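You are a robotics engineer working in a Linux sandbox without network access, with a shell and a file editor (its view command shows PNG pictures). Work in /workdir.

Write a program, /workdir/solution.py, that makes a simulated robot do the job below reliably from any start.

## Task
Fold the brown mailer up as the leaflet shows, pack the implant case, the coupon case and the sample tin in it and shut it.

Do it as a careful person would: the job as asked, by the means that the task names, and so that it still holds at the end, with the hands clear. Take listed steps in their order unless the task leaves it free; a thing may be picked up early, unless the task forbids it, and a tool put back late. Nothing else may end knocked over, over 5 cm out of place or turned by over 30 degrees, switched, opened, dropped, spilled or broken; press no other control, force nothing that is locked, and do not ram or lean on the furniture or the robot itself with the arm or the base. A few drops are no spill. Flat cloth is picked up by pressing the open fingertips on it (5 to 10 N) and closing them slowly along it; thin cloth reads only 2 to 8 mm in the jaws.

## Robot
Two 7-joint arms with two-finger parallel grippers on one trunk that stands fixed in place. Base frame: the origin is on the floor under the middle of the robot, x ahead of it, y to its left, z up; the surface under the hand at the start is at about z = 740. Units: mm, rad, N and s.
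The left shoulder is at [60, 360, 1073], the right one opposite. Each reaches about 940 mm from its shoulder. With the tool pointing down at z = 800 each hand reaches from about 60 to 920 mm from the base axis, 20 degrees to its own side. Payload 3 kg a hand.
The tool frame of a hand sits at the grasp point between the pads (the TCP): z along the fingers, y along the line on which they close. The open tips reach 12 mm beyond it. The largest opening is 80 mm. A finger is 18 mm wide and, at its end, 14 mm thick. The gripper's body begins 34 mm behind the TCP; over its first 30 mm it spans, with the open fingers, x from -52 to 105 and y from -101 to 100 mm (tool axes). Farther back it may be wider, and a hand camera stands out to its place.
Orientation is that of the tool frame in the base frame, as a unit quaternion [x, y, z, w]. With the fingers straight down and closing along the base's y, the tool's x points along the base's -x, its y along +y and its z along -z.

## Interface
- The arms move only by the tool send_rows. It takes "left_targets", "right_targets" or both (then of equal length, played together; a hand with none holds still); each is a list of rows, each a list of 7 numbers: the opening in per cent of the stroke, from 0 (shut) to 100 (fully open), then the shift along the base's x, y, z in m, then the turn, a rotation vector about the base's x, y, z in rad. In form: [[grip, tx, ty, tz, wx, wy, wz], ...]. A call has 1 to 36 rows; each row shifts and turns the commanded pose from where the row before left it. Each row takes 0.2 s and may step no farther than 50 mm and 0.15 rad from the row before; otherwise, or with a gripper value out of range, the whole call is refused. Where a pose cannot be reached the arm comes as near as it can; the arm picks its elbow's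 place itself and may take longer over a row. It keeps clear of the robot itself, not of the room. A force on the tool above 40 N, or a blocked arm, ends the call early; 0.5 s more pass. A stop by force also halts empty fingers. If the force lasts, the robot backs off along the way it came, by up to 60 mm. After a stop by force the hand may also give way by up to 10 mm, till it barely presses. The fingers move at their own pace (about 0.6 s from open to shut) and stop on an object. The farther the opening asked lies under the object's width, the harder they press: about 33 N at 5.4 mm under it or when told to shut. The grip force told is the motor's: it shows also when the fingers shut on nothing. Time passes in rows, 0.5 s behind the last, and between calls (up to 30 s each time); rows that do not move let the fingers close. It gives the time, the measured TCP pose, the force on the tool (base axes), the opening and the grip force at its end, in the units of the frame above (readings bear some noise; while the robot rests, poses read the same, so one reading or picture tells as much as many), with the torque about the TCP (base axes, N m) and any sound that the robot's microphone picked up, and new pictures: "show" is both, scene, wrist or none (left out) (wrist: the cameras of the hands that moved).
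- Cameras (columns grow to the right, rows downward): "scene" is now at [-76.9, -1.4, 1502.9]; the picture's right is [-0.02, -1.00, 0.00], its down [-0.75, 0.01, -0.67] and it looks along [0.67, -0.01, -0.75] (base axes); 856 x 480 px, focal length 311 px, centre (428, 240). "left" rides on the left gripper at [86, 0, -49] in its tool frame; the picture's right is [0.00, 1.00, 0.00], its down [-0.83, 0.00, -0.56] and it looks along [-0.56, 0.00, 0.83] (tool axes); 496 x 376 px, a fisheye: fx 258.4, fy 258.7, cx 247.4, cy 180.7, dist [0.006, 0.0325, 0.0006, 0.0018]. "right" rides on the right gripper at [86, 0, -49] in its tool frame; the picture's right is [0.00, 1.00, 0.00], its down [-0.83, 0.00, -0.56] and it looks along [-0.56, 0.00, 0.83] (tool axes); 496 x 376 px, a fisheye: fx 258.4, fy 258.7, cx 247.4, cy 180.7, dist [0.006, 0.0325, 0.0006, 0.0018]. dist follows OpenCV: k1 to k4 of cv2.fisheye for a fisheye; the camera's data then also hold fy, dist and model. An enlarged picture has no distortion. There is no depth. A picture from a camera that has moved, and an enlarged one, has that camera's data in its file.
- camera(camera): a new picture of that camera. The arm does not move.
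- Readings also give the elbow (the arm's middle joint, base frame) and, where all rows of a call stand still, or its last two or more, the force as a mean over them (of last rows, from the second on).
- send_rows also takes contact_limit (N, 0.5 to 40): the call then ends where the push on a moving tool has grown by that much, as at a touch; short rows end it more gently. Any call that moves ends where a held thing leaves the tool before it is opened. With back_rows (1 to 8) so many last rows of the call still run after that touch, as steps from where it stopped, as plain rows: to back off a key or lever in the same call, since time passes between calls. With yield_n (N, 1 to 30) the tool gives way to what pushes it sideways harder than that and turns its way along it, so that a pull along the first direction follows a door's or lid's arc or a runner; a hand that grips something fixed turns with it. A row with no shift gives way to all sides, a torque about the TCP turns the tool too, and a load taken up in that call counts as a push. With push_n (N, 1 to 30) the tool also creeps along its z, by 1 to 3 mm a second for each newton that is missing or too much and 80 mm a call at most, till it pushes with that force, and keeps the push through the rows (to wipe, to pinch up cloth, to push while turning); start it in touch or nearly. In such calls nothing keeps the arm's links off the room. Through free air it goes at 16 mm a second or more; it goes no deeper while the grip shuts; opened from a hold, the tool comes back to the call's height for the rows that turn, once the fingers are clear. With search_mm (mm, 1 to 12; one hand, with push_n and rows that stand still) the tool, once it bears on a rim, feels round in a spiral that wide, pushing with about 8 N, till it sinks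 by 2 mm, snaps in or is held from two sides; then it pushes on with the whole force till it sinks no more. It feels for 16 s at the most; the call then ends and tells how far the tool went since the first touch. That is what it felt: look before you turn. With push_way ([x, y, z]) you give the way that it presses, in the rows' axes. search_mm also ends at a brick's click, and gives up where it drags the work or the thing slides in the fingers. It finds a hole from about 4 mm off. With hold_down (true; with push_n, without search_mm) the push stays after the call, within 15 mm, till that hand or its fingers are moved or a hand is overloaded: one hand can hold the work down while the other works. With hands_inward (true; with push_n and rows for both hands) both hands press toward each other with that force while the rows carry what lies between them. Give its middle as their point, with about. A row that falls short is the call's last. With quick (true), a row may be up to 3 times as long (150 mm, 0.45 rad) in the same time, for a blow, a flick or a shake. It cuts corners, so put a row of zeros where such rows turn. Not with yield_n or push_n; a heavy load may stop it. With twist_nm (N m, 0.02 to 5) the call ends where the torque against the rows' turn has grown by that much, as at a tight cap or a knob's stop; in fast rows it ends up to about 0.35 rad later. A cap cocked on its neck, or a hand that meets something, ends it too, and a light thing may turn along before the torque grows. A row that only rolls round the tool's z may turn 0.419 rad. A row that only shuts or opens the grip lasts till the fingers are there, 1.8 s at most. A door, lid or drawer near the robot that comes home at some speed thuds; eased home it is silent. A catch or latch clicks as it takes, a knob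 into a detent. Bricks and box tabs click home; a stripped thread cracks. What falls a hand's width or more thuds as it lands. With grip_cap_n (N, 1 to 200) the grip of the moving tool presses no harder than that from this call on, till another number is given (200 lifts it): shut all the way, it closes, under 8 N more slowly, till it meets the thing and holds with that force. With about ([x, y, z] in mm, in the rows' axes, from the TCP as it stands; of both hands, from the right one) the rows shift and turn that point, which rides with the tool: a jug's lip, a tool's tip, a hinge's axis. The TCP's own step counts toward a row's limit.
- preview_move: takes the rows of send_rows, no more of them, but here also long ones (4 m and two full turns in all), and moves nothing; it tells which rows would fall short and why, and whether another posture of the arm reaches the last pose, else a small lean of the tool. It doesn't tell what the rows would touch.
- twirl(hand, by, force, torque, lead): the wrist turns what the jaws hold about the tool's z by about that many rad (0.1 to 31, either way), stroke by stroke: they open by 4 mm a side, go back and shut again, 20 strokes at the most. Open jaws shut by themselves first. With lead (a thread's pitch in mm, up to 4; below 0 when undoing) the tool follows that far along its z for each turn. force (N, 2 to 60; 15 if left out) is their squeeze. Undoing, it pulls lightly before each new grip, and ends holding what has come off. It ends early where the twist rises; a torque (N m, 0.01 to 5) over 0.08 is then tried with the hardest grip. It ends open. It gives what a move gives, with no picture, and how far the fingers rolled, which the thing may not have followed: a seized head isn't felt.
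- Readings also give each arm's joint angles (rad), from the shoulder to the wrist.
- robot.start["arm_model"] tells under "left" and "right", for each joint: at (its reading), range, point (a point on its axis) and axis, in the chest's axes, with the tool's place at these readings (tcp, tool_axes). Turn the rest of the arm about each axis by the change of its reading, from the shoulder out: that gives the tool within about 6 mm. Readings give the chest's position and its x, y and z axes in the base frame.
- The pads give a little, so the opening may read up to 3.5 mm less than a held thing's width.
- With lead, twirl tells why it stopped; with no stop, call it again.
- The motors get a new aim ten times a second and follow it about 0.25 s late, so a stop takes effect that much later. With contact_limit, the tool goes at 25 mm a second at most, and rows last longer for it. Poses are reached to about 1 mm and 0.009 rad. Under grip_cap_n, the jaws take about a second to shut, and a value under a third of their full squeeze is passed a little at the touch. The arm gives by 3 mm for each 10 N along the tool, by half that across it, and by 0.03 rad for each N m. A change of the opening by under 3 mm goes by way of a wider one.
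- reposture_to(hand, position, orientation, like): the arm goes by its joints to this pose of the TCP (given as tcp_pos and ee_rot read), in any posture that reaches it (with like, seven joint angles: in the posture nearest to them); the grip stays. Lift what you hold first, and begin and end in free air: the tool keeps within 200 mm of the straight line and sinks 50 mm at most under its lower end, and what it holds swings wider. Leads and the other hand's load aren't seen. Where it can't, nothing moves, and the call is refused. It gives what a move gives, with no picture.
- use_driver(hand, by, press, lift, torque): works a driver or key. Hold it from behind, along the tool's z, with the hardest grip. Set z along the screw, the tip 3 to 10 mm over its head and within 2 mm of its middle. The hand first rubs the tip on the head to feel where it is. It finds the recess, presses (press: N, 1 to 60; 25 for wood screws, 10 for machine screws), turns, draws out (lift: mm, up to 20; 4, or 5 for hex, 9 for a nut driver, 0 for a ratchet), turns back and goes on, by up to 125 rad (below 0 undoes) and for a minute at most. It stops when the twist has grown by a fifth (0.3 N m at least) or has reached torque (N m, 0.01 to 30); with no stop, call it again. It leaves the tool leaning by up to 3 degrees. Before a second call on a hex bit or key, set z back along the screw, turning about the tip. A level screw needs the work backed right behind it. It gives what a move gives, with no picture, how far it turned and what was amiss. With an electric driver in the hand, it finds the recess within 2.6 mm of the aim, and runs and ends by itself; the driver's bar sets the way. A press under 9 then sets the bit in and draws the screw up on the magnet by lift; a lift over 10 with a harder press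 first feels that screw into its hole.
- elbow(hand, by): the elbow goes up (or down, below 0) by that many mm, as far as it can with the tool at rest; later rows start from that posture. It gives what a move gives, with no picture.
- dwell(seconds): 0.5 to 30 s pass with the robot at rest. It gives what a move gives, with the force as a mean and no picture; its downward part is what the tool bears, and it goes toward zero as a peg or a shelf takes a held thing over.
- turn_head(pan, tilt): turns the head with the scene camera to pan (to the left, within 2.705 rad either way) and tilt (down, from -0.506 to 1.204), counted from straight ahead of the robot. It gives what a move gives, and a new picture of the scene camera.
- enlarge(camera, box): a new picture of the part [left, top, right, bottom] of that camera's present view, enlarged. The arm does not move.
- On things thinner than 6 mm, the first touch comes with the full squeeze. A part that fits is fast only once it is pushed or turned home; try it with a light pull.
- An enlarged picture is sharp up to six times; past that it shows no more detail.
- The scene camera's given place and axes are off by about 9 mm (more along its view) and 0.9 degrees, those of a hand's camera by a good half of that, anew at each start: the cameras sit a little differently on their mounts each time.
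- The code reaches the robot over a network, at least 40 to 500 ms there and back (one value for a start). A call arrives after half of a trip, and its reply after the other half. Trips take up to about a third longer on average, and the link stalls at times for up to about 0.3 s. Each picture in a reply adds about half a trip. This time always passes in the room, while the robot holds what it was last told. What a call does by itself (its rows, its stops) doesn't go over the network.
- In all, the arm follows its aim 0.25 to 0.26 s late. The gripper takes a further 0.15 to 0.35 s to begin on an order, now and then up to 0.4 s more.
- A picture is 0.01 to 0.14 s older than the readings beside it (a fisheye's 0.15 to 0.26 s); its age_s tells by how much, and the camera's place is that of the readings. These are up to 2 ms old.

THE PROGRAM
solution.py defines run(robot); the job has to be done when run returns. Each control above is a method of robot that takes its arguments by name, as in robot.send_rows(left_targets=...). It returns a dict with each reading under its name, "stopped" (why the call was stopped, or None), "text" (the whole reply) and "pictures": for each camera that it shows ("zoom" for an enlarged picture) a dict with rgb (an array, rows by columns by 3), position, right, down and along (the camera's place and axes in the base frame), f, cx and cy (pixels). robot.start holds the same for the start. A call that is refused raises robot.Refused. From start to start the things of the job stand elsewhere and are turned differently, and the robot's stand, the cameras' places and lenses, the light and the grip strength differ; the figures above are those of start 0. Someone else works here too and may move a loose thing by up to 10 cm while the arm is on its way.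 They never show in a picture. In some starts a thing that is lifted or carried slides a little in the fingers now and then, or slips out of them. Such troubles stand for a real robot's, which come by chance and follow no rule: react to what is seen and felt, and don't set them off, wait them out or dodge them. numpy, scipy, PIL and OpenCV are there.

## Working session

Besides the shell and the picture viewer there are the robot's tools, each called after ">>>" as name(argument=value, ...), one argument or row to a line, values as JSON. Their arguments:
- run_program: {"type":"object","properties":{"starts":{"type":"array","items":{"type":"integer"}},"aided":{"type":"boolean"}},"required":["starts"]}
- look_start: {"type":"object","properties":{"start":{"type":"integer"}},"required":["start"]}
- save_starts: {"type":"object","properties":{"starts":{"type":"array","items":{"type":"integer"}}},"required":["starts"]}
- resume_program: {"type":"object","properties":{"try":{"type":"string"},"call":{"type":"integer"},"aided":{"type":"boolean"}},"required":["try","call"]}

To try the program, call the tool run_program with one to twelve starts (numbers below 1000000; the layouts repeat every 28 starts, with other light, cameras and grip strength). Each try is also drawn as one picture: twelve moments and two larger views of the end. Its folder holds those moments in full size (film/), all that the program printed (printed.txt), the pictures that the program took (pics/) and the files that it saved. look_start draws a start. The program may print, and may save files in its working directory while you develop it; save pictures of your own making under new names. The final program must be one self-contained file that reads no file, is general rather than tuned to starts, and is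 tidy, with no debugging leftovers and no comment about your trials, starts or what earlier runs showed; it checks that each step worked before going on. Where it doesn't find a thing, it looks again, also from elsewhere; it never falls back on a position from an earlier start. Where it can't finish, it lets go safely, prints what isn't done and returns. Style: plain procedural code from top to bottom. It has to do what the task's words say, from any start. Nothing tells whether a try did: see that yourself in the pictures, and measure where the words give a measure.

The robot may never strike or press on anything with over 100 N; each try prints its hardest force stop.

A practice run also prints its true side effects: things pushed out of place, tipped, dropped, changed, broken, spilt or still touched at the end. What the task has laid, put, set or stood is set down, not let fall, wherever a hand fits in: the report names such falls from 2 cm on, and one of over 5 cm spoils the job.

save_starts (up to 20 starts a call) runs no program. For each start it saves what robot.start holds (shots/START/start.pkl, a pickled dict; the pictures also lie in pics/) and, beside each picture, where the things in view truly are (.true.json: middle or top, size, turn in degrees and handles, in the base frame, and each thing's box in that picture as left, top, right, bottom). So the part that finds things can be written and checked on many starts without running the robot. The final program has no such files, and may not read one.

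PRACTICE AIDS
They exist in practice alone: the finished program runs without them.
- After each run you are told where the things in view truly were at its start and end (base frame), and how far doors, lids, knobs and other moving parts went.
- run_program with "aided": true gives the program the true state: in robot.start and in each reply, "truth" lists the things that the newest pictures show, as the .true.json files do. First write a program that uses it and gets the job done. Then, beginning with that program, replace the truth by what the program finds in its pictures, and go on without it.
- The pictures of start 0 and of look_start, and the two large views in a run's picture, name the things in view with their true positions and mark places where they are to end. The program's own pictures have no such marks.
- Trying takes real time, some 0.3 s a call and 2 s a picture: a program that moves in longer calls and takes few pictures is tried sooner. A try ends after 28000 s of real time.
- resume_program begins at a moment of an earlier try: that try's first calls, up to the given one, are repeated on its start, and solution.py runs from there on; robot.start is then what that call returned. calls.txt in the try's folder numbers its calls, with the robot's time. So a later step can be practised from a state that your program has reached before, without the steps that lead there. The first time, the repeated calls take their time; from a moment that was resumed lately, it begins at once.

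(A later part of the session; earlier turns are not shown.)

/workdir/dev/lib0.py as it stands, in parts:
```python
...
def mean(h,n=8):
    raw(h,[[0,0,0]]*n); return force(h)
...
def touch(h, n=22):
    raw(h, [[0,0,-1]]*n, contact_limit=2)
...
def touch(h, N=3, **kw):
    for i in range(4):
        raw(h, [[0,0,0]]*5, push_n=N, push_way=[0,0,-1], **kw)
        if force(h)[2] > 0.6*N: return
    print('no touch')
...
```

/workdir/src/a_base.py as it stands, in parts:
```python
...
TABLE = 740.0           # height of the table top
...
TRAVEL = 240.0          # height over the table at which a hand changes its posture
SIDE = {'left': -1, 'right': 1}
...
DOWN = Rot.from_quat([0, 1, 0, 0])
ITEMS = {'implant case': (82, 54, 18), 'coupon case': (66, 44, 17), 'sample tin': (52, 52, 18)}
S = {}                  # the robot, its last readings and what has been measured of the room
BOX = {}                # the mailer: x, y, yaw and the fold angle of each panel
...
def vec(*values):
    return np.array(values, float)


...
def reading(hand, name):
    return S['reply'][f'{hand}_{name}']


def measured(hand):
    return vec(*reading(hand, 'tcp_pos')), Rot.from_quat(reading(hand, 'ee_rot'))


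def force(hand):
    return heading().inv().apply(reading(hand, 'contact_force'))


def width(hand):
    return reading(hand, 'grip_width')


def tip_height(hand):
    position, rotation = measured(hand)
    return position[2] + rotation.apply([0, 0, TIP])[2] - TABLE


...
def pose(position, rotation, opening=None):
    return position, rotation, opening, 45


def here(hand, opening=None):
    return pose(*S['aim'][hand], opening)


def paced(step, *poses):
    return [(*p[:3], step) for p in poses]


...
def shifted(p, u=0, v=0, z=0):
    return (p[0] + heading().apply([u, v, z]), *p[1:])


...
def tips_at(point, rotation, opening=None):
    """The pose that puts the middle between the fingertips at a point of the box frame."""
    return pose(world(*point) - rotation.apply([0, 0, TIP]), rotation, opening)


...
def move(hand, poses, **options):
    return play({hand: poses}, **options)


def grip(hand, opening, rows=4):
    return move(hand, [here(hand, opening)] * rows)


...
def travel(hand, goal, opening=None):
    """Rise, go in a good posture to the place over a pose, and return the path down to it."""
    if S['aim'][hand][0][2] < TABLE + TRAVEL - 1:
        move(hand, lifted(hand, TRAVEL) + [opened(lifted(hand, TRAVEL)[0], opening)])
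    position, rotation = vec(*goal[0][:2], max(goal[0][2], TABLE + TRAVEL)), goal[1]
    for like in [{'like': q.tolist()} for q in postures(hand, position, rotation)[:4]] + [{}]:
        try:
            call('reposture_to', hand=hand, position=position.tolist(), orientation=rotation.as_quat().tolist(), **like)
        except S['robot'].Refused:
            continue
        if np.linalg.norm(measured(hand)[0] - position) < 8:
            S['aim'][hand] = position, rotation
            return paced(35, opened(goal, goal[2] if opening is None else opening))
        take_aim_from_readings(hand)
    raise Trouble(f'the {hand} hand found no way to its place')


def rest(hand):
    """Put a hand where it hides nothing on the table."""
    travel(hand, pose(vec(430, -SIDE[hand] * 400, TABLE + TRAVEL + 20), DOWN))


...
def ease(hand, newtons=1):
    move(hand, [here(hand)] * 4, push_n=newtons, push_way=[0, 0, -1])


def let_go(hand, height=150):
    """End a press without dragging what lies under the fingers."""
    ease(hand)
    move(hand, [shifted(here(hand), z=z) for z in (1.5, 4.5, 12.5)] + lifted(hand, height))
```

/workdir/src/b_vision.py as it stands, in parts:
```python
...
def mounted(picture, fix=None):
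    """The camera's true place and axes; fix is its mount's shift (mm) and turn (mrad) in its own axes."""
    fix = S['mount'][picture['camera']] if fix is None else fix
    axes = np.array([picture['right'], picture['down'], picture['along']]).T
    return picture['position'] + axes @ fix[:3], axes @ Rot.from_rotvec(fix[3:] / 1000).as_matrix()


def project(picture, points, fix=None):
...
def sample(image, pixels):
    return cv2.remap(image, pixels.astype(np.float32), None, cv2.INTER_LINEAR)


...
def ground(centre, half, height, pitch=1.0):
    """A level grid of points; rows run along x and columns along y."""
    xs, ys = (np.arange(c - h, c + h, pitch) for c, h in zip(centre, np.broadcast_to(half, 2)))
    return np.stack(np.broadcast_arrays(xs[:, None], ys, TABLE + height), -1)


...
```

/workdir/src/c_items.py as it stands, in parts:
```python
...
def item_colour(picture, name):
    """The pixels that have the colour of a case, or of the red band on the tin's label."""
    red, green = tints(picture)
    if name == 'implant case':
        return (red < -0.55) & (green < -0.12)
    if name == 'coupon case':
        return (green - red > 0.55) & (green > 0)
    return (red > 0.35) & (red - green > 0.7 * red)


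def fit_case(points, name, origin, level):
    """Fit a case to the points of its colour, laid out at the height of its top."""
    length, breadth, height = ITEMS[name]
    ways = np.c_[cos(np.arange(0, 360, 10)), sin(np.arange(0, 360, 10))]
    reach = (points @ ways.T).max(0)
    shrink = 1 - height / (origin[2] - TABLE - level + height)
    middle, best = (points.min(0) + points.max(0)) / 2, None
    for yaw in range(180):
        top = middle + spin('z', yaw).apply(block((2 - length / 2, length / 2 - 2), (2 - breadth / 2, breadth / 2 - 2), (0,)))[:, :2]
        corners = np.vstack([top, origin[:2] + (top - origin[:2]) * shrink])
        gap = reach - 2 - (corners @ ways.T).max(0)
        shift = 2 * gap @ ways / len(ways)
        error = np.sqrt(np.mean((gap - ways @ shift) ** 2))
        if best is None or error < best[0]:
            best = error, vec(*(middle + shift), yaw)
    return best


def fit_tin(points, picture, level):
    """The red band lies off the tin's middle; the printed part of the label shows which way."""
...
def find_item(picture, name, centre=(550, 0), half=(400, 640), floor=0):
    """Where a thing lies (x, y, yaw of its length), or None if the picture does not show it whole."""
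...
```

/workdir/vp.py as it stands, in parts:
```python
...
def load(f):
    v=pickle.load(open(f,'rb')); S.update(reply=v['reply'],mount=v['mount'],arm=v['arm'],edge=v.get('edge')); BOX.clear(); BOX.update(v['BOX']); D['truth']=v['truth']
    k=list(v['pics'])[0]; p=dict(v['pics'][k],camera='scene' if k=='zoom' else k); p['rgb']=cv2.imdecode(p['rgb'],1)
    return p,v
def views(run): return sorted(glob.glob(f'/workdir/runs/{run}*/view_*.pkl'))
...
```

View /workdir/pics/m.png

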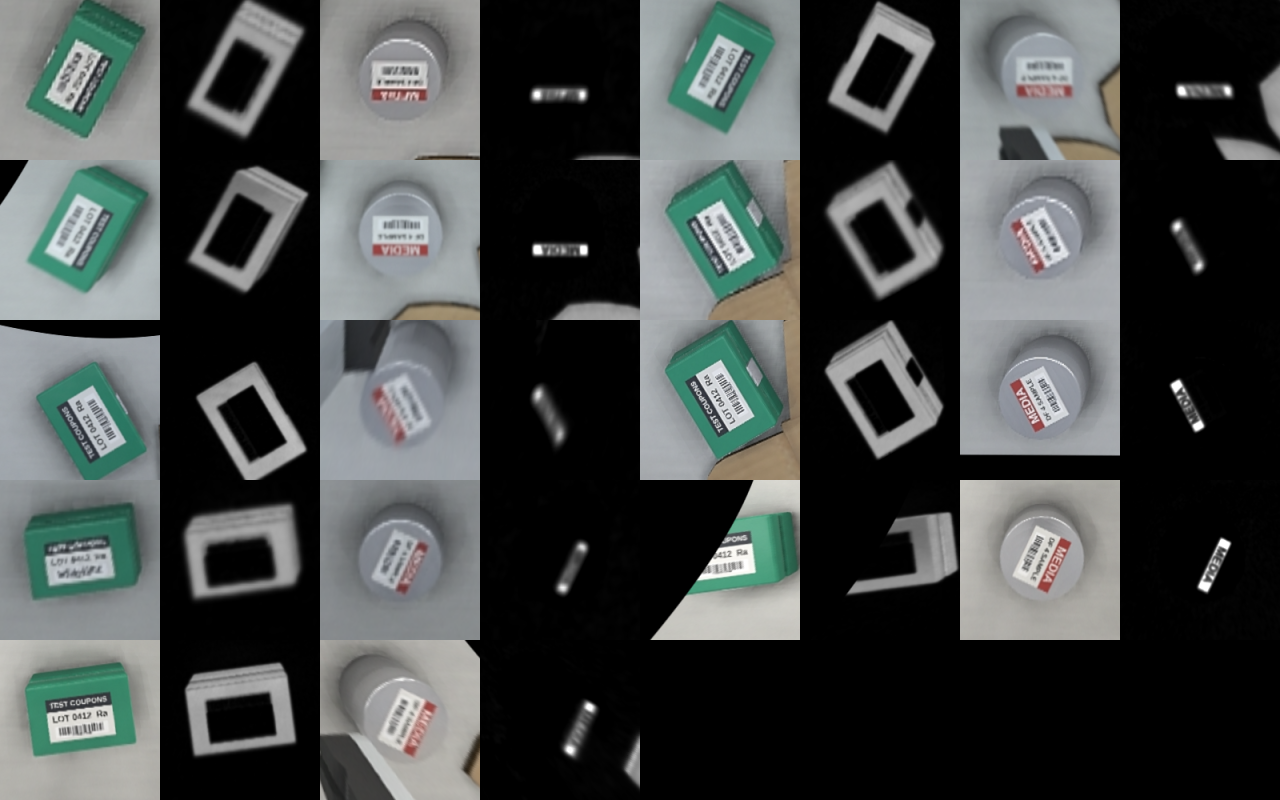

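```bash
cd /workdir; python3 - <<'EOF'
import re
s=open('src/c_items.py').read()
s=s.replace("return (red > 0.35) & (red - green > 0.7 * red)","return (red > 0.16) & (red - green > 0.7 * red)")
s=s.replace("""        error = np.sqrt(np.mean((gap - ways @ shift) ** 2))
""","""        error = np.hypot(np.std(gap - ways @ shift), gap.mean() / 2)
""")
open('src/c_items.py','w').write(s)
EOF
cat > /tmp/t.py <<'EOF'
exec(open('vp.py').read())
for f in views('087'):
    p,v=load(f)
    if int(f[-7:-4])<15 or not v['truth']: continue
    out=[]
    for t in v['truth']:
        if t['name'] in ITEMS:
            name=t['name']; level=ITEMS[name][2]
            grid = ground((550,0),(400,640), level)
            mask = np.uint8(sample(np.float32(item_colour(p, name)), project(p, grid)) > 0.5)
            count, labels, stats, cen = cv2.connectedComponentsWithStats(cv2.dilate(mask, np.ones((5, 5), np.uint8)))
            near=[(int(stats[l,4]), np.round((fit_tin(grid[(labels == l) & (mask > 0)][:, :2],p,level) if 'tin' in name else fit_case(grid[(labels == l) & (mask > 0)][:, :2],name,mounted(p)[0],level))[0],1)) for l in range(1,count) if 9000>stats[l,4]>150]
            r=find_item(p,name)
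            out.append((name[:4], t['centre'][:2] if 'start8' in f else '', None if r is None else (r-(*t['centre'][:2],t['yaw']%180)).round(0).tolist(), near))
    print(f[18:], p['camera'], out)
EOF
python3 - < /tmp/t.py 2>&1 | sed 's/np.float64//g'
```

```text
start0/view_015.pkl scene [('impl', '', [3.0, 2.0, 0.0], [(2407, (9.9)), (985, (13.3)), (4347, (1.4)), (2297, (9.7)), (236, (22.0))]), ('coup', '', [-1.0, -1.0, 1.0], [(2902, (1.6))]), ('samp', '', [0.0, -0.0, 0.0], [(428, (0.7))])]
start0/view_016.pkl scene [('impl', '', [2.0, 1.0, 0.0], [(4543, (1.0))]), ('coup', '', None, []), ('samp', '', None, [])]
start0/view_018.pkl left [('impl', '', [-0.0, 0.0, 0.0], [(4075, (0.6))]), ('coup', '', None, []), ('samp', '', None, [])]
start0/view_021.pkl scene [('impl', '', None, [(682, (13.3)), (241, (19.6)), (8342, (21.3))]), ('coup', '', [-1.0, -1.0, 0.0], [(3165, (1.0))]), ('samp', '', [0.0, -1.0, 0.0], [(465, (0.3))])]
start0/view_023.pkl right [('impl', '', None, [(8471, (17.7)), (4995, (8.2))]), ('coup', '', [-4.0, 1.0, -1.0], [(2699, (1.0))]), ('samp', '', [-2.0, 2.0, 0.0], [(497, (0.9))])]
start0/view_026.pkl scene [('impl', '', None, []), ('coup', '', [-1.0, -1.0, 1.0], [(3155, (1.1))]), ('samp', '', [0.0, -1.0, 0.0], [(465, (0.3))])]
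start0/view_028.pkl right [('impl', '', None, [(8726, (16.2))]), ('coup', '', [-5.0, -0.0, -1.0], [(2803, (1.1))]), ('samp', '', [-2.0, 0.0, 0.0], [(469, (0.5))])]
start8/view_015.pkl scene [('impl', [421.0, 263.0], [0.0, 1.0, 1.0], [(4343, (1.3)), (2187, (10.1))]), ('coup', [446.0, -279.0], [0.0, -0.0, 0.0], [(2999, (1.6))]), ('samp', [590.0, -348.0], [-0.0, 0.0, -1.0], [(479, (0.9))])]
start8/view_016.pkl scene [('impl', [421.0, 263.0], [0.0, 1.0, 1.0], [(4475, (0.9))]), ('coup', [446.0, -279.0], None, []), ('samp', [590.0, -348.0], None, [])]
start8/view_018.pkl left [('impl', [421.0, 263.0], [-1.0, 1.0, 0.0], [(3995, (0.9))]), ('coup', [446.0, -279.0], None, []), ('samp', [590.0, -348.0], None, [])]
start8/view_021.pkl scene [('impl', [421.0, 263.0], None, []), ('coup', [446.0, -279.0], [-0.0, -1.0, 0.0], [(3268, (1.0))]), ('samp', [590.0, -348.0], [-1.0, -1.0, 1.0], [(494, (0.6))])]
start8/view_023.pkl right [('impl', [421.0, 263.0], None, []), ('coup', [384.0, -295.0], [15.0, 7.0, 0.0], [(2566, (0.7))]), ('samp', [590.0, -348.0], [6.0, 0.0, -0.0], [(525, (1.7))])]
start8/view_026.pkl scene [('impl', [421.0, 263.0], None, [(4719, (14.2))]), ('coup', [356.0, -303.0], None, []), ('samp', [590.0, -348.0], [-1.0, -1.0, 0.0], [(504, (0.7))])]
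start8/view_028.pkl right [('impl', [421.0, 263.0], None, []), ('coup', [356.0, -303.0], None, []), ('samp', [590.0, -348.0], [-1.0, 3.0, -0.0], [(502, (0.7))])]
start9/view_015.pkl scene [('impl', '', [1.0, 2.0, -1.0], [(4540, (1.2)), (317, (19.0)), (3619, (9.4))]), ('coup', '', [0.0, -1.0, -1.0], [(2825, (1.8))]), ('samp', '', [1.0, 0.0, 0.0], [(432, (0.5))])]
start9/view_016.pkl scene [('impl', '', [1.0, 2.0, -1.0], [(4776, (0.9))]), ('coup', '', None, []), ('samp', '', None, [])]
start9/view_018.pkl left [('impl', '', [-2.0, 1.0, -1.0], [(3842, (0.8))]), ('coup', '', None, []), ('samp', '', None, [])]
start9/view_021.pkl scene [('impl', '', None, [(243, (19.7)), (338, (18.3))]), ('coup', '', [-0.0, -2.0, 0.0], [(3130, (0.9))]), ('samp', '', [1.0, -1.0, 1.0], [(488, (0.6))])]
start9/view_023.pkl right [('impl', '', None, [(4782, (10.1))]), ('coup', '', [-2.0, -0.0, 0.0], [(2830, (0.7))]), ('samp', '', [2.0, 5.0, 0.0], [(532, (1.2))])]
start9/view_026.pkl scene [('impl', '', None, []), ('coup', '', [-0.0, -1.0, 0.0], [(3119, (1.0))]), ('samp', '', [1.0, -1.0, 0.0], [(480, (0.5))])]
start9/view_028.pkl right [('impl', '', None, []), ('coup', '', None, [(1887, (6.1))]), ('samp', '', [-1.0, 1.0, 1.0], [(517, (0.8))])]
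```

```bash
cd /workdir; python3 - <<'EOF'
import json,glob,cv2,numpy as np
ims=[]
for k in range(14):
    T=json.load(open(f'shots/{k}/pics/000_scene.true.json'))['things']
    print(k,[(t['name'][:7],*[int(c) for c in t['centre'][:2]],int(t.get('yaw',0))) for t in T if 'now' not in t and 'centre' in t])
    ims.append(cv2.imread(f'shots/{k}/pics/000_scene.png')[110:400,150:710])
W=np.vstack([np.hstack((ims+[ims[0]*0])[i:i+3]) for i in range(0,15,3)])
cv2.imwrite('pics/m.png',W)
EOF
```

```text
0 [('brown m', 605, -52, -137), ('implant', 514, 335, -148), ('coupon ', 526, -368, -28), ('sample ', 550, -275, -90)]
1 [('brown m', 415, 44, -87), ('implant', 334, 316, 72), ('coupon ', 433, -270, 51), ('sample ', 537, -147, -161)]
2 [('brown m', 434, -125, -68), ('implant', 415, 258, 120), ('coupon ', 505, -458, -38), ('sample ', 626, -309, 70)]
3 [('brown m', 482, 165, -117), ('implant', 550, 508, 137), ('coupon ', 488, -122, 92), ('sample ', 522, -339, 122)]
4 [('brown m', 414, 40, -64), ('implant', 417, 318, -158), ('coupon ', 356, -285, 89), ('sample ', 401, -400, -127)]
5 [('brown m', 518, 5, -32), ('implant', 438, 275, -57), ('coupon ', 392, -221, -169), ('sample ', 552, -245, -133)]
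6 [('brown m', 517, 119, -36), ('implant', 422, 420, 44), ('coupon ', 374, -243, -114), ('sample ', 455, -145, 100)]
7 [('brown m', 525, -39, -118), ('implant', 474, 211, -47), ('coupon ', 445, -315, -5), ('sample ', 536, -346, 5)]
8 [('brown m', 459, -10, -156), ('implant', 421, 263, 39), ('coupon ', 446, -279, -149), ('sample ', 590, -348, -152), ('leaflet', 906, -31, -103)]
9 [('brown m', 425, 162, -115), ('implant', 338, 436, 158), ('coupon ', 438, -238, 98), ('sample ', 481, -112, -26)]
10 [('brown m', 368, -82, -82), ('implant', 516, 245, 65), ('coupon ', 310, -315, 10), ('sample ', 475, -467, -140)]
11 [('brown m', 456, 42, -64), ('implant', 470, 527, -106), ('coupon ', 683, -86, -38), ('sample ', 449, -285, -56)]
12 [('brown m', 435, 159, -117), ('implant', 548, 456, -128), ('coupon ', 471, -252, 87), ('sample ', 374, -111, 126)]
13 [('brown m', 507, 42, -115), ('implant', 521, 401, -108), ('coupon ', 466, -266, -75), ('sample ', 633, -331, -96)]
```

View /workdir/pics/m.png

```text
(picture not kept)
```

```bash
cd /workdir; python3 - <<'EOF'
s=open('src/a_base.py').read()
s=s[:s.index('def rest(hand)')]+'''def let_go(hand):
    """End a press or a pinch without dragging what the fingers touch."""
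    S['holds'][hand] = None
    if force(hand)[2] > 4:
        ease(hand)
    if width(hand) > 1.5 and reading(hand, 'finger_force') > 5:
        grip(hand, width(hand) + 25)
    if tip_height(hand) < 110:
        move(hand, [shifted(here(hand), z=z) for z in (1.5, 4.5, 12.5)])


def rest(hand):
    """Put a hand where it hides nothing on the table."""
    place = vec(430, -SIDE[hand] * 400, TABLE + TRAVEL + 20)
    if np.linalg.norm(measured(hand)[0] - place) > 8:
        let_go(hand)
        travel(hand, pose(place, DOWN))


def rest_both():
    for hand in sorted(SIDE, key=lambda name: S['holds'][name] is not None):
        rest(hand)


'''
s=s.replace('''    if S['aim'][hand][0][2] < TABLE + TRAVEL - 1:
''','''    if S['holds'][hand]:
        let_go(hand)
    if S['aim'][hand][0][2] < TABLE + TRAVEL - 1:
''')
open('src/a_base.py','w').write(s)
s=open('src/d_steps.py').read()
s=s.replace('''    first = BOX[f'{hand} wall'] + 4
    move(hand, travel(hand, shifted(at(first - 12), z=75)) + paced(20, at(first - 12)))
    move(hand, [at(angle) for angle in np.arange(first - 8, 91, 4)])''','''    first = BOX[f'{hand} wall'] - 8
    move(hand, travel(hand, shifted(at(first), z=75)) + paced(20, at(first)))
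    move(hand, [at(angle) for angle in np.linspace(first, 92, 17)])''')
s=s.replace('''        rest(hand)
        spot = tips_at((SIDE[hand] * u, 0, 8)''','''        spot = tips_at((SIDE[hand] * u, 0, 8)''')
s=s.replace('''        rest(hand)
        move(hand, travel(hand, over_front(hand, u, -80, -25, 90))''','''        move(hand, travel(hand, over_front(hand, u, -80, -25, 90))''')
open('src/d_steps.py','w').write(s)
EOF
./mk hook stop=7
```

```text
(no output)
```

>>> run_program(
  starts=[0,1,8,13],
  aided=true,
)

```text
start 0: the program ran to its end; ended at 164 s after 85 calls; force stops 0; side effects: none; picture: runs/088_start0/film.png
truly, at the start (base frame, mm): brown mailer middle [605.0, -52.0, 741.0], turned -137.0 degrees; implant case middle [514.0, 335.0, 749.0], turned -148.0 degrees; brown mailer inside top [608.0, -55.0, 743.0], turned -137.0 degrees; coupon case middle [526.0, -368.0, 748.0], turned -28.0 degrees; sample tin middle [550.0, -275.0, 749.0], turned -90.0 degrees; brown mailer left front ear middle [631.0, 87.0, 741.0], turned to -0.0 degrees (shut 90.0, open 0.0); brown mailer front wall middle [547.0, 11.0, 741.0], turned to 0.0 degrees (shut 90.0, open 0.0); brown mailer left outer wall middle [699.0, 35.0, 741.0], turned to -0.0 degrees (shut 90.0, open 0.0); brown mailer left wall top middle [727.0, 61.0, 741.0], turned to -0.0 degrees (shut 90.0, open 0.0); brown mailer right lid wing middle [642.0, -249.0, 741.0], turned to 0.0 degrees (shut 90.0, open 0.0); brown mailer left inner wall middle [754.0, 86.0, 741.0], turned to -0.0 degrees (shut 90.0, open 0.0); brown mailer right back ear middle [580.0, -190.0, 741.0], turned to 0.0 degrees (shut 90.0, open 0.0); brown mailer right front ear middle [465.0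, -66.0, 741.0], turned to -0.0 degrees (shut 90.0, open 0.0); brown mailer left back ear middle [746.0, -37.0, 741.0], turned to 0.0 degrees (shut 90.0, open 0.0); brown mailer tuck flap middle [776.0, -236.0, 741.0], turned to -0.0 degrees (shut 90.0, open 0.0); brown mailer lid middle [721.0, -177.0, 741.0], turned to -0.0 degrees (shut 90.0, open 0.0)
truly, at the end (base frame, mm): brown mailer middle [474.0, 50.0, 760.0], turned -90.0 degrees; implant case middle [632.0, 410.0, 749.0], turned 180.0 degrees; brown mailer inside top [479.0, 50.0, 760.0], turned -90.0 degrees; coupon case middle [526.0, -368.0, 748.0], turned -28.0 degrees; sample tin middle [654.0, -365.0, 749.0], turned -120.0 degrees; brown mailer left inner wall middle [475.0, 253.0, 760.0], turned to -0.0 degrees (shut 90.0, open 0.0); brown mailer left wall top middle [474.0, 216.0, 760.0], turned to -0.0 degrees (shut 90.0, open 0.0); brown mailer left front ear middle [395.0, 163.0, 789.0], turned to 0.7 degrees (shut 90.0, open 0.0); brown mailer left outer wall middle [474.0, 178.0, 760.0], turned to 0.0 degrees (shut 90.0, open 0.0); brown mailer right inner wall middle [474.0, -153.0, 760.0], turned to -0.0 degrees (shut 90.0, open 0.0); brown mailer left back ear middle [556.0, 163.0, 742.0], turned to 0.1 degrees (shut 90.0, open 0.0); brown mailer right wall top middle [474.0, -116.0, 760.0], turned to 0.0 degrees (shut 90.0, open 0.0); brown mailer right front ear middle [395.0, -63.0, 789.0], turned to 0.0 degrees (shut 90.0, open 0.0); brown mailer right outer wall middle [474.0, -78.0, 760.0], turned to 0.0 degrees (shut 90.0, open 0.0); brown mailer front wall middle [394.0, 50.0, 789.0], turned to -0.0 degrees (shut 90.0, open 0.0); brown mailer left lid wing middle [641.0, 157.0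, 742.0], turned to 0.1 degrees (shut 90.0, open 0.0)
truly, parts that move: brown mailer left front ear turns from 90 (shut) to 0 (open) degrees: -0 at the start, -0 to 1.2 on the way, 0.7 at the end; brown mailer front wall turns from 90 (shut) to 0 (open) degrees: 0 at the start, -5.7 to 0.5 on the way, -0 at the end; brown mailer left outer wall turns from 90 (shut) to 0 (open) degrees: -0 at the start, -0 to 0.1 on the way, 0 at the end; brown mailer left wall top turns from 90 (shut) to 0 (open) degrees: -0 at the start, -0 to -0 on the way, -0 at the end; brown mailer right lid wing turns from 90 (shut) to 0 (open) degrees: 0 at the start, 0 to 0 on the way, 0 at the end; brown mailer left inner wall turns from 90 (shut) to 0 (open) degrees: -0 at the start, -0 to -0 on the way, -0 at the end; brown mailer right back ear turns from 90 (shut) to 0 (open) degrees: 0 at the start, 0 to 0.2 on the way, 0.1 at the end; brown mailer right front ear turns from 90 (shut) to 0 (open) degrees: -0 at the start, -0 to -0 on the way, 0 at the end
Trying to start the back crease: the mailer does not look as it should.
Not done: I could not start the back crease (the mailer does not look as it should), nor do the steps after it.

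start 1: the program ran to its end; ended at 210 s after 117 calls; force stops 0; side effects: none; picture: runs/088_start1/film.png
truly, at the start (base frame, mm): brown mailer middle [415.0, 44.0, 741.0], turned -87.0 degrees; implant case middle [334.0, 316.0, 749.0], turned 72.0 degrees; brown mailer inside top [419.0, 45.0, 743.0], turned -87.0 degrees; coupon case middle [433.0, -270.0, 748.0], turned 51.0 degrees; sample tin middle [537.0, -147.0, 749.0], turned -161.0 degrees; brown mailer right inner wall middle [425.0, -158.0, 741.0], turned to -0.0 degrees (shut 90.0, open 0.0); brown mailer right wall top middle [424.0, -121.0, 741.0], turned to -0.0 degrees (shut 90.0, open 0.0); brown mailer right back ear middle [505.0, -64.0, 741.0], turned to 0.0 degrees (shut 90.0, open 0.0); brown mailer right outer wall middle [422.0, -83.0, 741.0], turned to -0.0 degrees (shut 90.0, open 0.0); brown mailer right lid wing middle [590.0, -54.0, 741.0], turned to 0.0 degrees (shut 90.0, open 0.0); brown mailer left lid wing middle [579.0, 160.0, 741.0], turned to 0.0 degrees (shut 90.0, open 0.0); brown mailer left back ear middle [494.0, 161.0, 741.0], turned to 0.0 degrees (shut 90.0, open 0.0); brown mailer right front ear middle [336.0, -72.0, 741.0], turned to -0.0 degrees (shut 90.0, open 0.0); brown mailer tuck flap middle [666.0, 57.0, 741.0], turned to -0.0 degrees (shut 90.0, open 0.0); brown mailer lid middle [585.0, 53.0, 741.0], turned to -0.0 degrees (shut 90.0, open 0.0); brown mailer left inner wall middle [405.0, 247.0, 741.0], turned to -0.0 degrees (shut 90.0, open 0.0)
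truly, at the end (base frame, mm): brown mailer middle [323.0, 49.0, 760.0], turned -89.0 degrees; implant case middle [419.0, 425.0, 749.0], turned 0.0 degrees; brown mailer inside top [328.0, 49.0, 760.0], turned -89.0 degrees; coupon case middle [442.0, -379.0, 748.0], turned 0.0 degrees; sample tin middle [621.0, -215.0, 749.0], turned -158.0 degrees; brown mailer left inner wall middle [320.0, 252.0, 760.0], turned to 0.0 degrees (shut 90.0, open 0.0); brown mailer left wall top middle [321.0, 215.0, 760.0], turned to 0.1 degrees (shut 90.0, open 0.0); brown mailer left outer wall middle [322.0, 177.0, 760.0], turned to 0.0 degrees (shut 90.0, open 0.0); brown mailer left back ear middle [403.0, 163.0, 742.0], turned to 0.5 degrees (shut 90.0, open 0.0); brown mailer left lid wing middle [489.0, 159.0, 742.0], turned to 0.0 degrees (shut 90.0, open 0.0); brown mailer right inner wall middle [327.0, -153.0, 760.0], turned to -0.0 degrees (shut 90.0, open 0.0); brown mailer left front ear middle [242.0, 161.0, 789.0], turned to 0.1 degrees (shut 90.0, open 0.0); brown mailer right wall top middle [326.0, -116.0, 760.0], turned to -0.0 degrees (shut 90.0, open 0.0); brown mailer right outer wall middle [325.0, -79.0, 760.0], turned to 0.0 degrees (shut 90.0, open 0.0); brown mailer right back ear middle [407.0, -62.0, 742.0], turned to 0.3 degrees (shut 90.0, open 0.0); brown mailer back wall middle [407.0, 51.0, 742.0], turned to 19.9 degrees (shut 90.0, open 0.0)
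truly, parts that move: brown mailer right inner wall turns from 90 (shut) to 0 (open) degrees: -0 at the start, -0 to -0 on the way, -0 at the end; brown mailer right wall top turns from 90 (shut) to 0 (open) degrees: -0 at the start, -0 to -0 on the way, -0 at the end; brown mailer right back ear turns from 90 (shut) to 0 (open) degrees: 0 at the start, 0 to 0.3 on the way, 0.3 at the end; brown mailer right outer wall turns from 90 (shut) to 0 (open) degrees: -0 at the start, -0 to 0.2 on the way, 0 at the end; brown mailer right lid wing turns from 90 (shut) to 0 (open) degrees: 0 at the start, 0 to 0.2 on the way, 0.2 at the end; brown mailer left lid wing turns from 90 (shut) to 0 (open) degrees: 0 at the start, 0 to 0 on the way, 0 at the end; brown mailer left back ear turns from 90 (shut) to 0 (open) degrees: 0 at the start, 0 to 0.6 on the way, 0.5 at the end; brown mailer right front ear turns from 90 (shut) to 0 (open) degrees: -0 at the start, -0 to 1.7 on the way, 1.3 at the end
Trying to slide the blank to the table's edge: a finger met something beside the sample tin.
Trying to start the back crease: the mailer does not look as it should.
Not done: I could not start the back crease (the mailer does not look as it should), nor do the steps after it.

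start 8: the program ran to its end; ended at 103 s after 60 calls; force stops 0; side effects: none; picture: runs/088_start8/film.png
truly, at the start (base frame, mm): brown mailer middle [459.0, -10.0, 741.0], turned -156.0 degrees; implant case middle [421.0, 263.0, 749.0], turned 39.0 degrees; brown mailer inside top [461.0, -14.0, 743.0], turned -156.0 degrees; coupon case middle [446.0, -279.0, 748.0], turned -149.0 degrees; sample tin middle [590.0, -348.0, 749.0], turned -152.0 degrees; brown mailer tuck flap middle [561.0, -240.0, 741.0], turned to -0.0 degrees (shut 90.0, open 0.0); brown mailer left inner wall middle [645.0, 72.0, 741.0], turned to -0.0 degrees (shut 90.0, open 0.0); brown mailer left wall top middle [611.0, 57.0, 741.0], turned to -0.0 degrees (shut 90.0, open 0.0); brown mailer left front ear middle [528.0, 113.0, 741.0], turned to -0.0 degrees (shut 90.0, open 0.0); brown mailer left outer wall middle [576.0, 42.0, 741.0], turned to -0.0 degrees (shut 90.0, open 0.0); brown mailer lid middle [529.0, -166.0, 741.0], turned to -0.0 degrees (shut 90.0, open 0.0); brown mailer right lid wing middle [430.0, -209.0, 741.0], turned to 0.0 degrees (shut 90.0, open 0.0); brown mailer left back ear middle [597.0, -42.0, 741.0], turned to 0.0 degrees (shut 90.0, open 0.0); brown mailer front wall middle [425.0, 68.0, 741.0], turned to 0.0 degrees (shut 90.0, open 0.0); brown mailer left lid wing middle [626.0, -122.0, 741.0], turned to 0.0 degrees (shut 90.0, open 0.0); leaflet middle [906.0, -31.0, 873.0], turned -103.0 degrees
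truly, at the end (base frame, mm): brown mailer middle [371.0, 51.0, 742.0], turned -90.0 degrees; implant case middle [439.0, 394.0, 749.0], turned -1.0 degrees; brown mailer inside top [375.0, 51.0, 743.0], turned -90.0 degrees; coupon case middle [440.0, -379.0, 748.0], turned 180.0 degrees; sample tin middle [590.0, -348.0, 749.0], turned -152.0 degrees; brown mailer left front ear middle [287.0, 164.0, 742.0], turned to 1.2 degrees (shut 90.0, open 0.0); brown mailer right back ear middle [455.0, -62.0, 742.0], turned to 0.1 degrees (shut 90.0, open 0.0); brown mailer right wall top middle [371.0, -115.0, 742.0], turned to 0.0 degrees (shut 90.0, open 0.0); brown mailer right outer wall middle [371.0, -77.0, 742.0], turned to 0.0 degrees (shut 90.0, open 0.0); brown mailer left wall top middle [372.0, 216.0, 742.0], turned to 0.0 degrees (shut 90.0, open 0.0); brown mailer left outer wall middle [372.0, 179.0, 742.0], turned to 0.0 degrees (shut 90.0, open 0.0); brown mailer right inner wall middle [370.0, -152.0, 742.0], turned to 0.0 degrees (shut 90.0, open 0.0); brown mailer left inner wall middle [372.0, 253.0, 742.0], turned to 0.0 degrees (shut 90.0, open 0.0); brown mailer right lid wing middle [541.0, -57.0, 742.0], turned to 0.0 degrees (shut 90.0, open 0.0); brown mailer front wall middle [285.0, 51.0, 741.0], turned to -0.0 degrees (shut 90.0, open 0.0); brown mailer back wall middle [457.0, 50.0, 742.0], turned to -0.0 degrees (shut 90.0, open 0.0)
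truly, parts that move: brown mailer tuck flap turns from 90 (shut) to 0 (open) degrees: -0 at the start, -0 to -0 on the way, -0 at the end; brown mailer left inner wall turns from 90 (shut) to 0 (open) degrees: -0 at the start, -0 to -0 on the way, 0 at the end; brown mailer left wall top turns from 90 (shut) to 0 (open) degrees: -0 at the start, -0 to -0 on the way, 0 at the end; brown mailer left front ear turns from 90 (shut) to 0 (open) degrees: -0 at the start, -0 to 1.2 on the way, 1.2 at the end; brown mailer left outer wall turns from 90 (shut) to 0 (open) degrees: -0 at the start, -0 to -0 on the way, 0 at the end; brown mailer lid turns from 90 (shut) to 0 (open) degrees: -0 at the start, -0 to -0 on the way, -0 at the end; brown mailer right lid wing turns from 90 (shut) to 0 (open) degrees: 0 at the start, 0 to 0 on the way, 0 at the end; brown mailer left back ear turns from 90 (shut) to 0 (open) degrees: 0 at the start, 0 to 0 on the way, 0 at the end
Trying to slide the blank to the table's edge: a pose was out of reach.
Not done: I could not slide the blank to the table's edge (a pose was out of reach), nor do the steps after it.

start 13: the program ran to its end; ended at 153 s after 83 calls; force stops 0; side effects: none; picture: runs/088_start13/film.png
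truly, at the start (base frame, mm): brown mailer middle [507.0, 42.0, 741.0], turned -115.0 degrees; implant case middle [521.0, 401.0, 749.0], turned -108.0 degrees; brown mailer inside top [511.0, 40.0, 743.0], turned -115.0 degrees; coupon case middle [466.0, -266.0, 748.0], turned -75.0 degrees; sample tin middle [633.0, -331.0, 749.0], turned -96.0 degrees; brown mailer left wall top middle [577.0, 193.0, 741.0], turned to -0.0 degrees (shut 90.0, open 0.0); brown mailer left inner wall middle [592.0, 226.0, 741.0], turned to -0.0 degrees (shut 90.0, open 0.0); brown mailer left outer wall middle [561.0, 158.0, 741.0], turned to -0.0 degrees (shut 90.0, open 0.0); brown mailer left back ear middle [631.0, 109.0, 741.0], turned to 0.0 degrees (shut 90.0, open 0.0); brown mailer left front ear middle [478.0, 180.0, 741.0], turned to -0.0 degrees (shut 90.0, open 0.0); brown mailer left lid wing middle [706.0, 68.0, 741.0], turned to 0.0 degrees (shut 90.0, open 0.0); brown mailer right lid wing middle [616.0, -127.0, 741.0], turned to 0.0 degrees (shut 90.0, open 0.0); brown mailer back wall middle [585.0, 6.0, 741.0], turned to -0.0 degrees (shut 90.0, open 0.0); brown mailer front wall middle [429.0, 78.0, 741.0], turned to 0.0 degrees (shut 90.0, open 0.0); brown mailer lid middle [662.0, -30.0, 741.0], turned to -0.0 degrees (shut 90.0, open 0.0); brown mailer right back ear middle [536.0, -96.0, 741.0], turned to 0.0 degrees (shut 90.0, open 0.0)
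truly, at the end (base frame, mm): brown mailer middle [421.0, 51.0, 759.0], turned -90.0 degrees; implant case middle [521.0, 401.0, 749.0], turned -108.0 degrees; brown mailer inside top [425.0, 51.0, 759.0], turned -90.0 degrees; coupon case middle [466.0, -380.0, 748.0], turned 0.0 degrees; sample tin middle [633.0, -331.0, 749.0], turned -96.0 degrees; brown mailer left inner wall middle [422.0, 253.0, 759.0], turned to 0.1 degrees (shut 90.0, open 0.0); brown mailer left wall top middle [421.0, 216.0, 759.0], turned to 0.1 degrees (shut 90.0, open 0.0); brown mailer left outer wall middle [421.0, 179.0, 759.0], turned to 0.0 degrees (shut 90.0, open 0.0); brown mailer left front ear middle [342.0, 163.0, 788.0], turned to 1.2 degrees (shut 90.0, open 0.0); brown mailer right inner wall middle [420.0, -152.0, 759.0], turned to -0.1 degrees (shut 90.0, open 0.0); brown mailer left back ear middle [503.0, 163.0, 742.0], turned to 0.5 degrees (shut 90.0, open 0.0); brown mailer right wall top middle [421.0, -115.0, 759.0], turned to -0.2 degrees (shut 90.0, open 0.0); brown mailer left lid wing middle [588.0, 157.0, 742.0], turned to 0.2 degrees (shut 90.0, open 0.0); brown mailer right outer wall middle [421.0, -77.0, 759.0], turned to 0.1 degrees (shut 90.0, open 0.0); brown mailer right front ear middle [341.0, -62.0, 787.0], turned to 0.1 degrees (shut 90.0, open 0.0); brown mailer front wall middle [340.0, 51.0, 788.0], turned to -0.0 degrees (shut 90.0, open 0.0)
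truly, parts that move: brown mailer left wall top turns from 90 (shut) to 0 (open) degrees: -0 at the start, -0 to 0.1 on the way, 0.1 at the end; brown mailer left inner wall turns from 90 (shut) to 0 (open) degrees: -0 at the start, -0 to 0.1 on the way, 0.1 at the end; brown mailer left outer wall turns from 90 (shut) to 0 (open) degrees: -0 at the start, -0.2 to 0.2 on the way, 0 at the end; brown mailer left back ear turns from 90 (shut) to 0 (open) degrees: 0 at the start, 0 to 0.5 on the way, 0.5 at the end; brown mailer left front ear turns from 90 (shut) to 0 (open) degrees: -0 at the start, -0 to 1.8 on the way, 1.2 at the end; brown mailer left lid wing turns from 90 (shut) to 0 (open) degrees: 0 at the start, 0 to 0.2 on the way, 0.2 at the end; brown mailer right lid wing turns from 90 (shut) to 0 (open) degrees: 0 at the start, 0 to 0 on the way, -0 at the end; brown mailer back wall turns from 90 (shut) to 0 (open) degrees: -0 at the start, -2.9 to 55.6 on the way, 19.3 at the end
Trying to start the back crease: the mailer does not look as it should.
Not done: I could not start the back crease (the mailer does not look as it should), nor do the steps after it.
```

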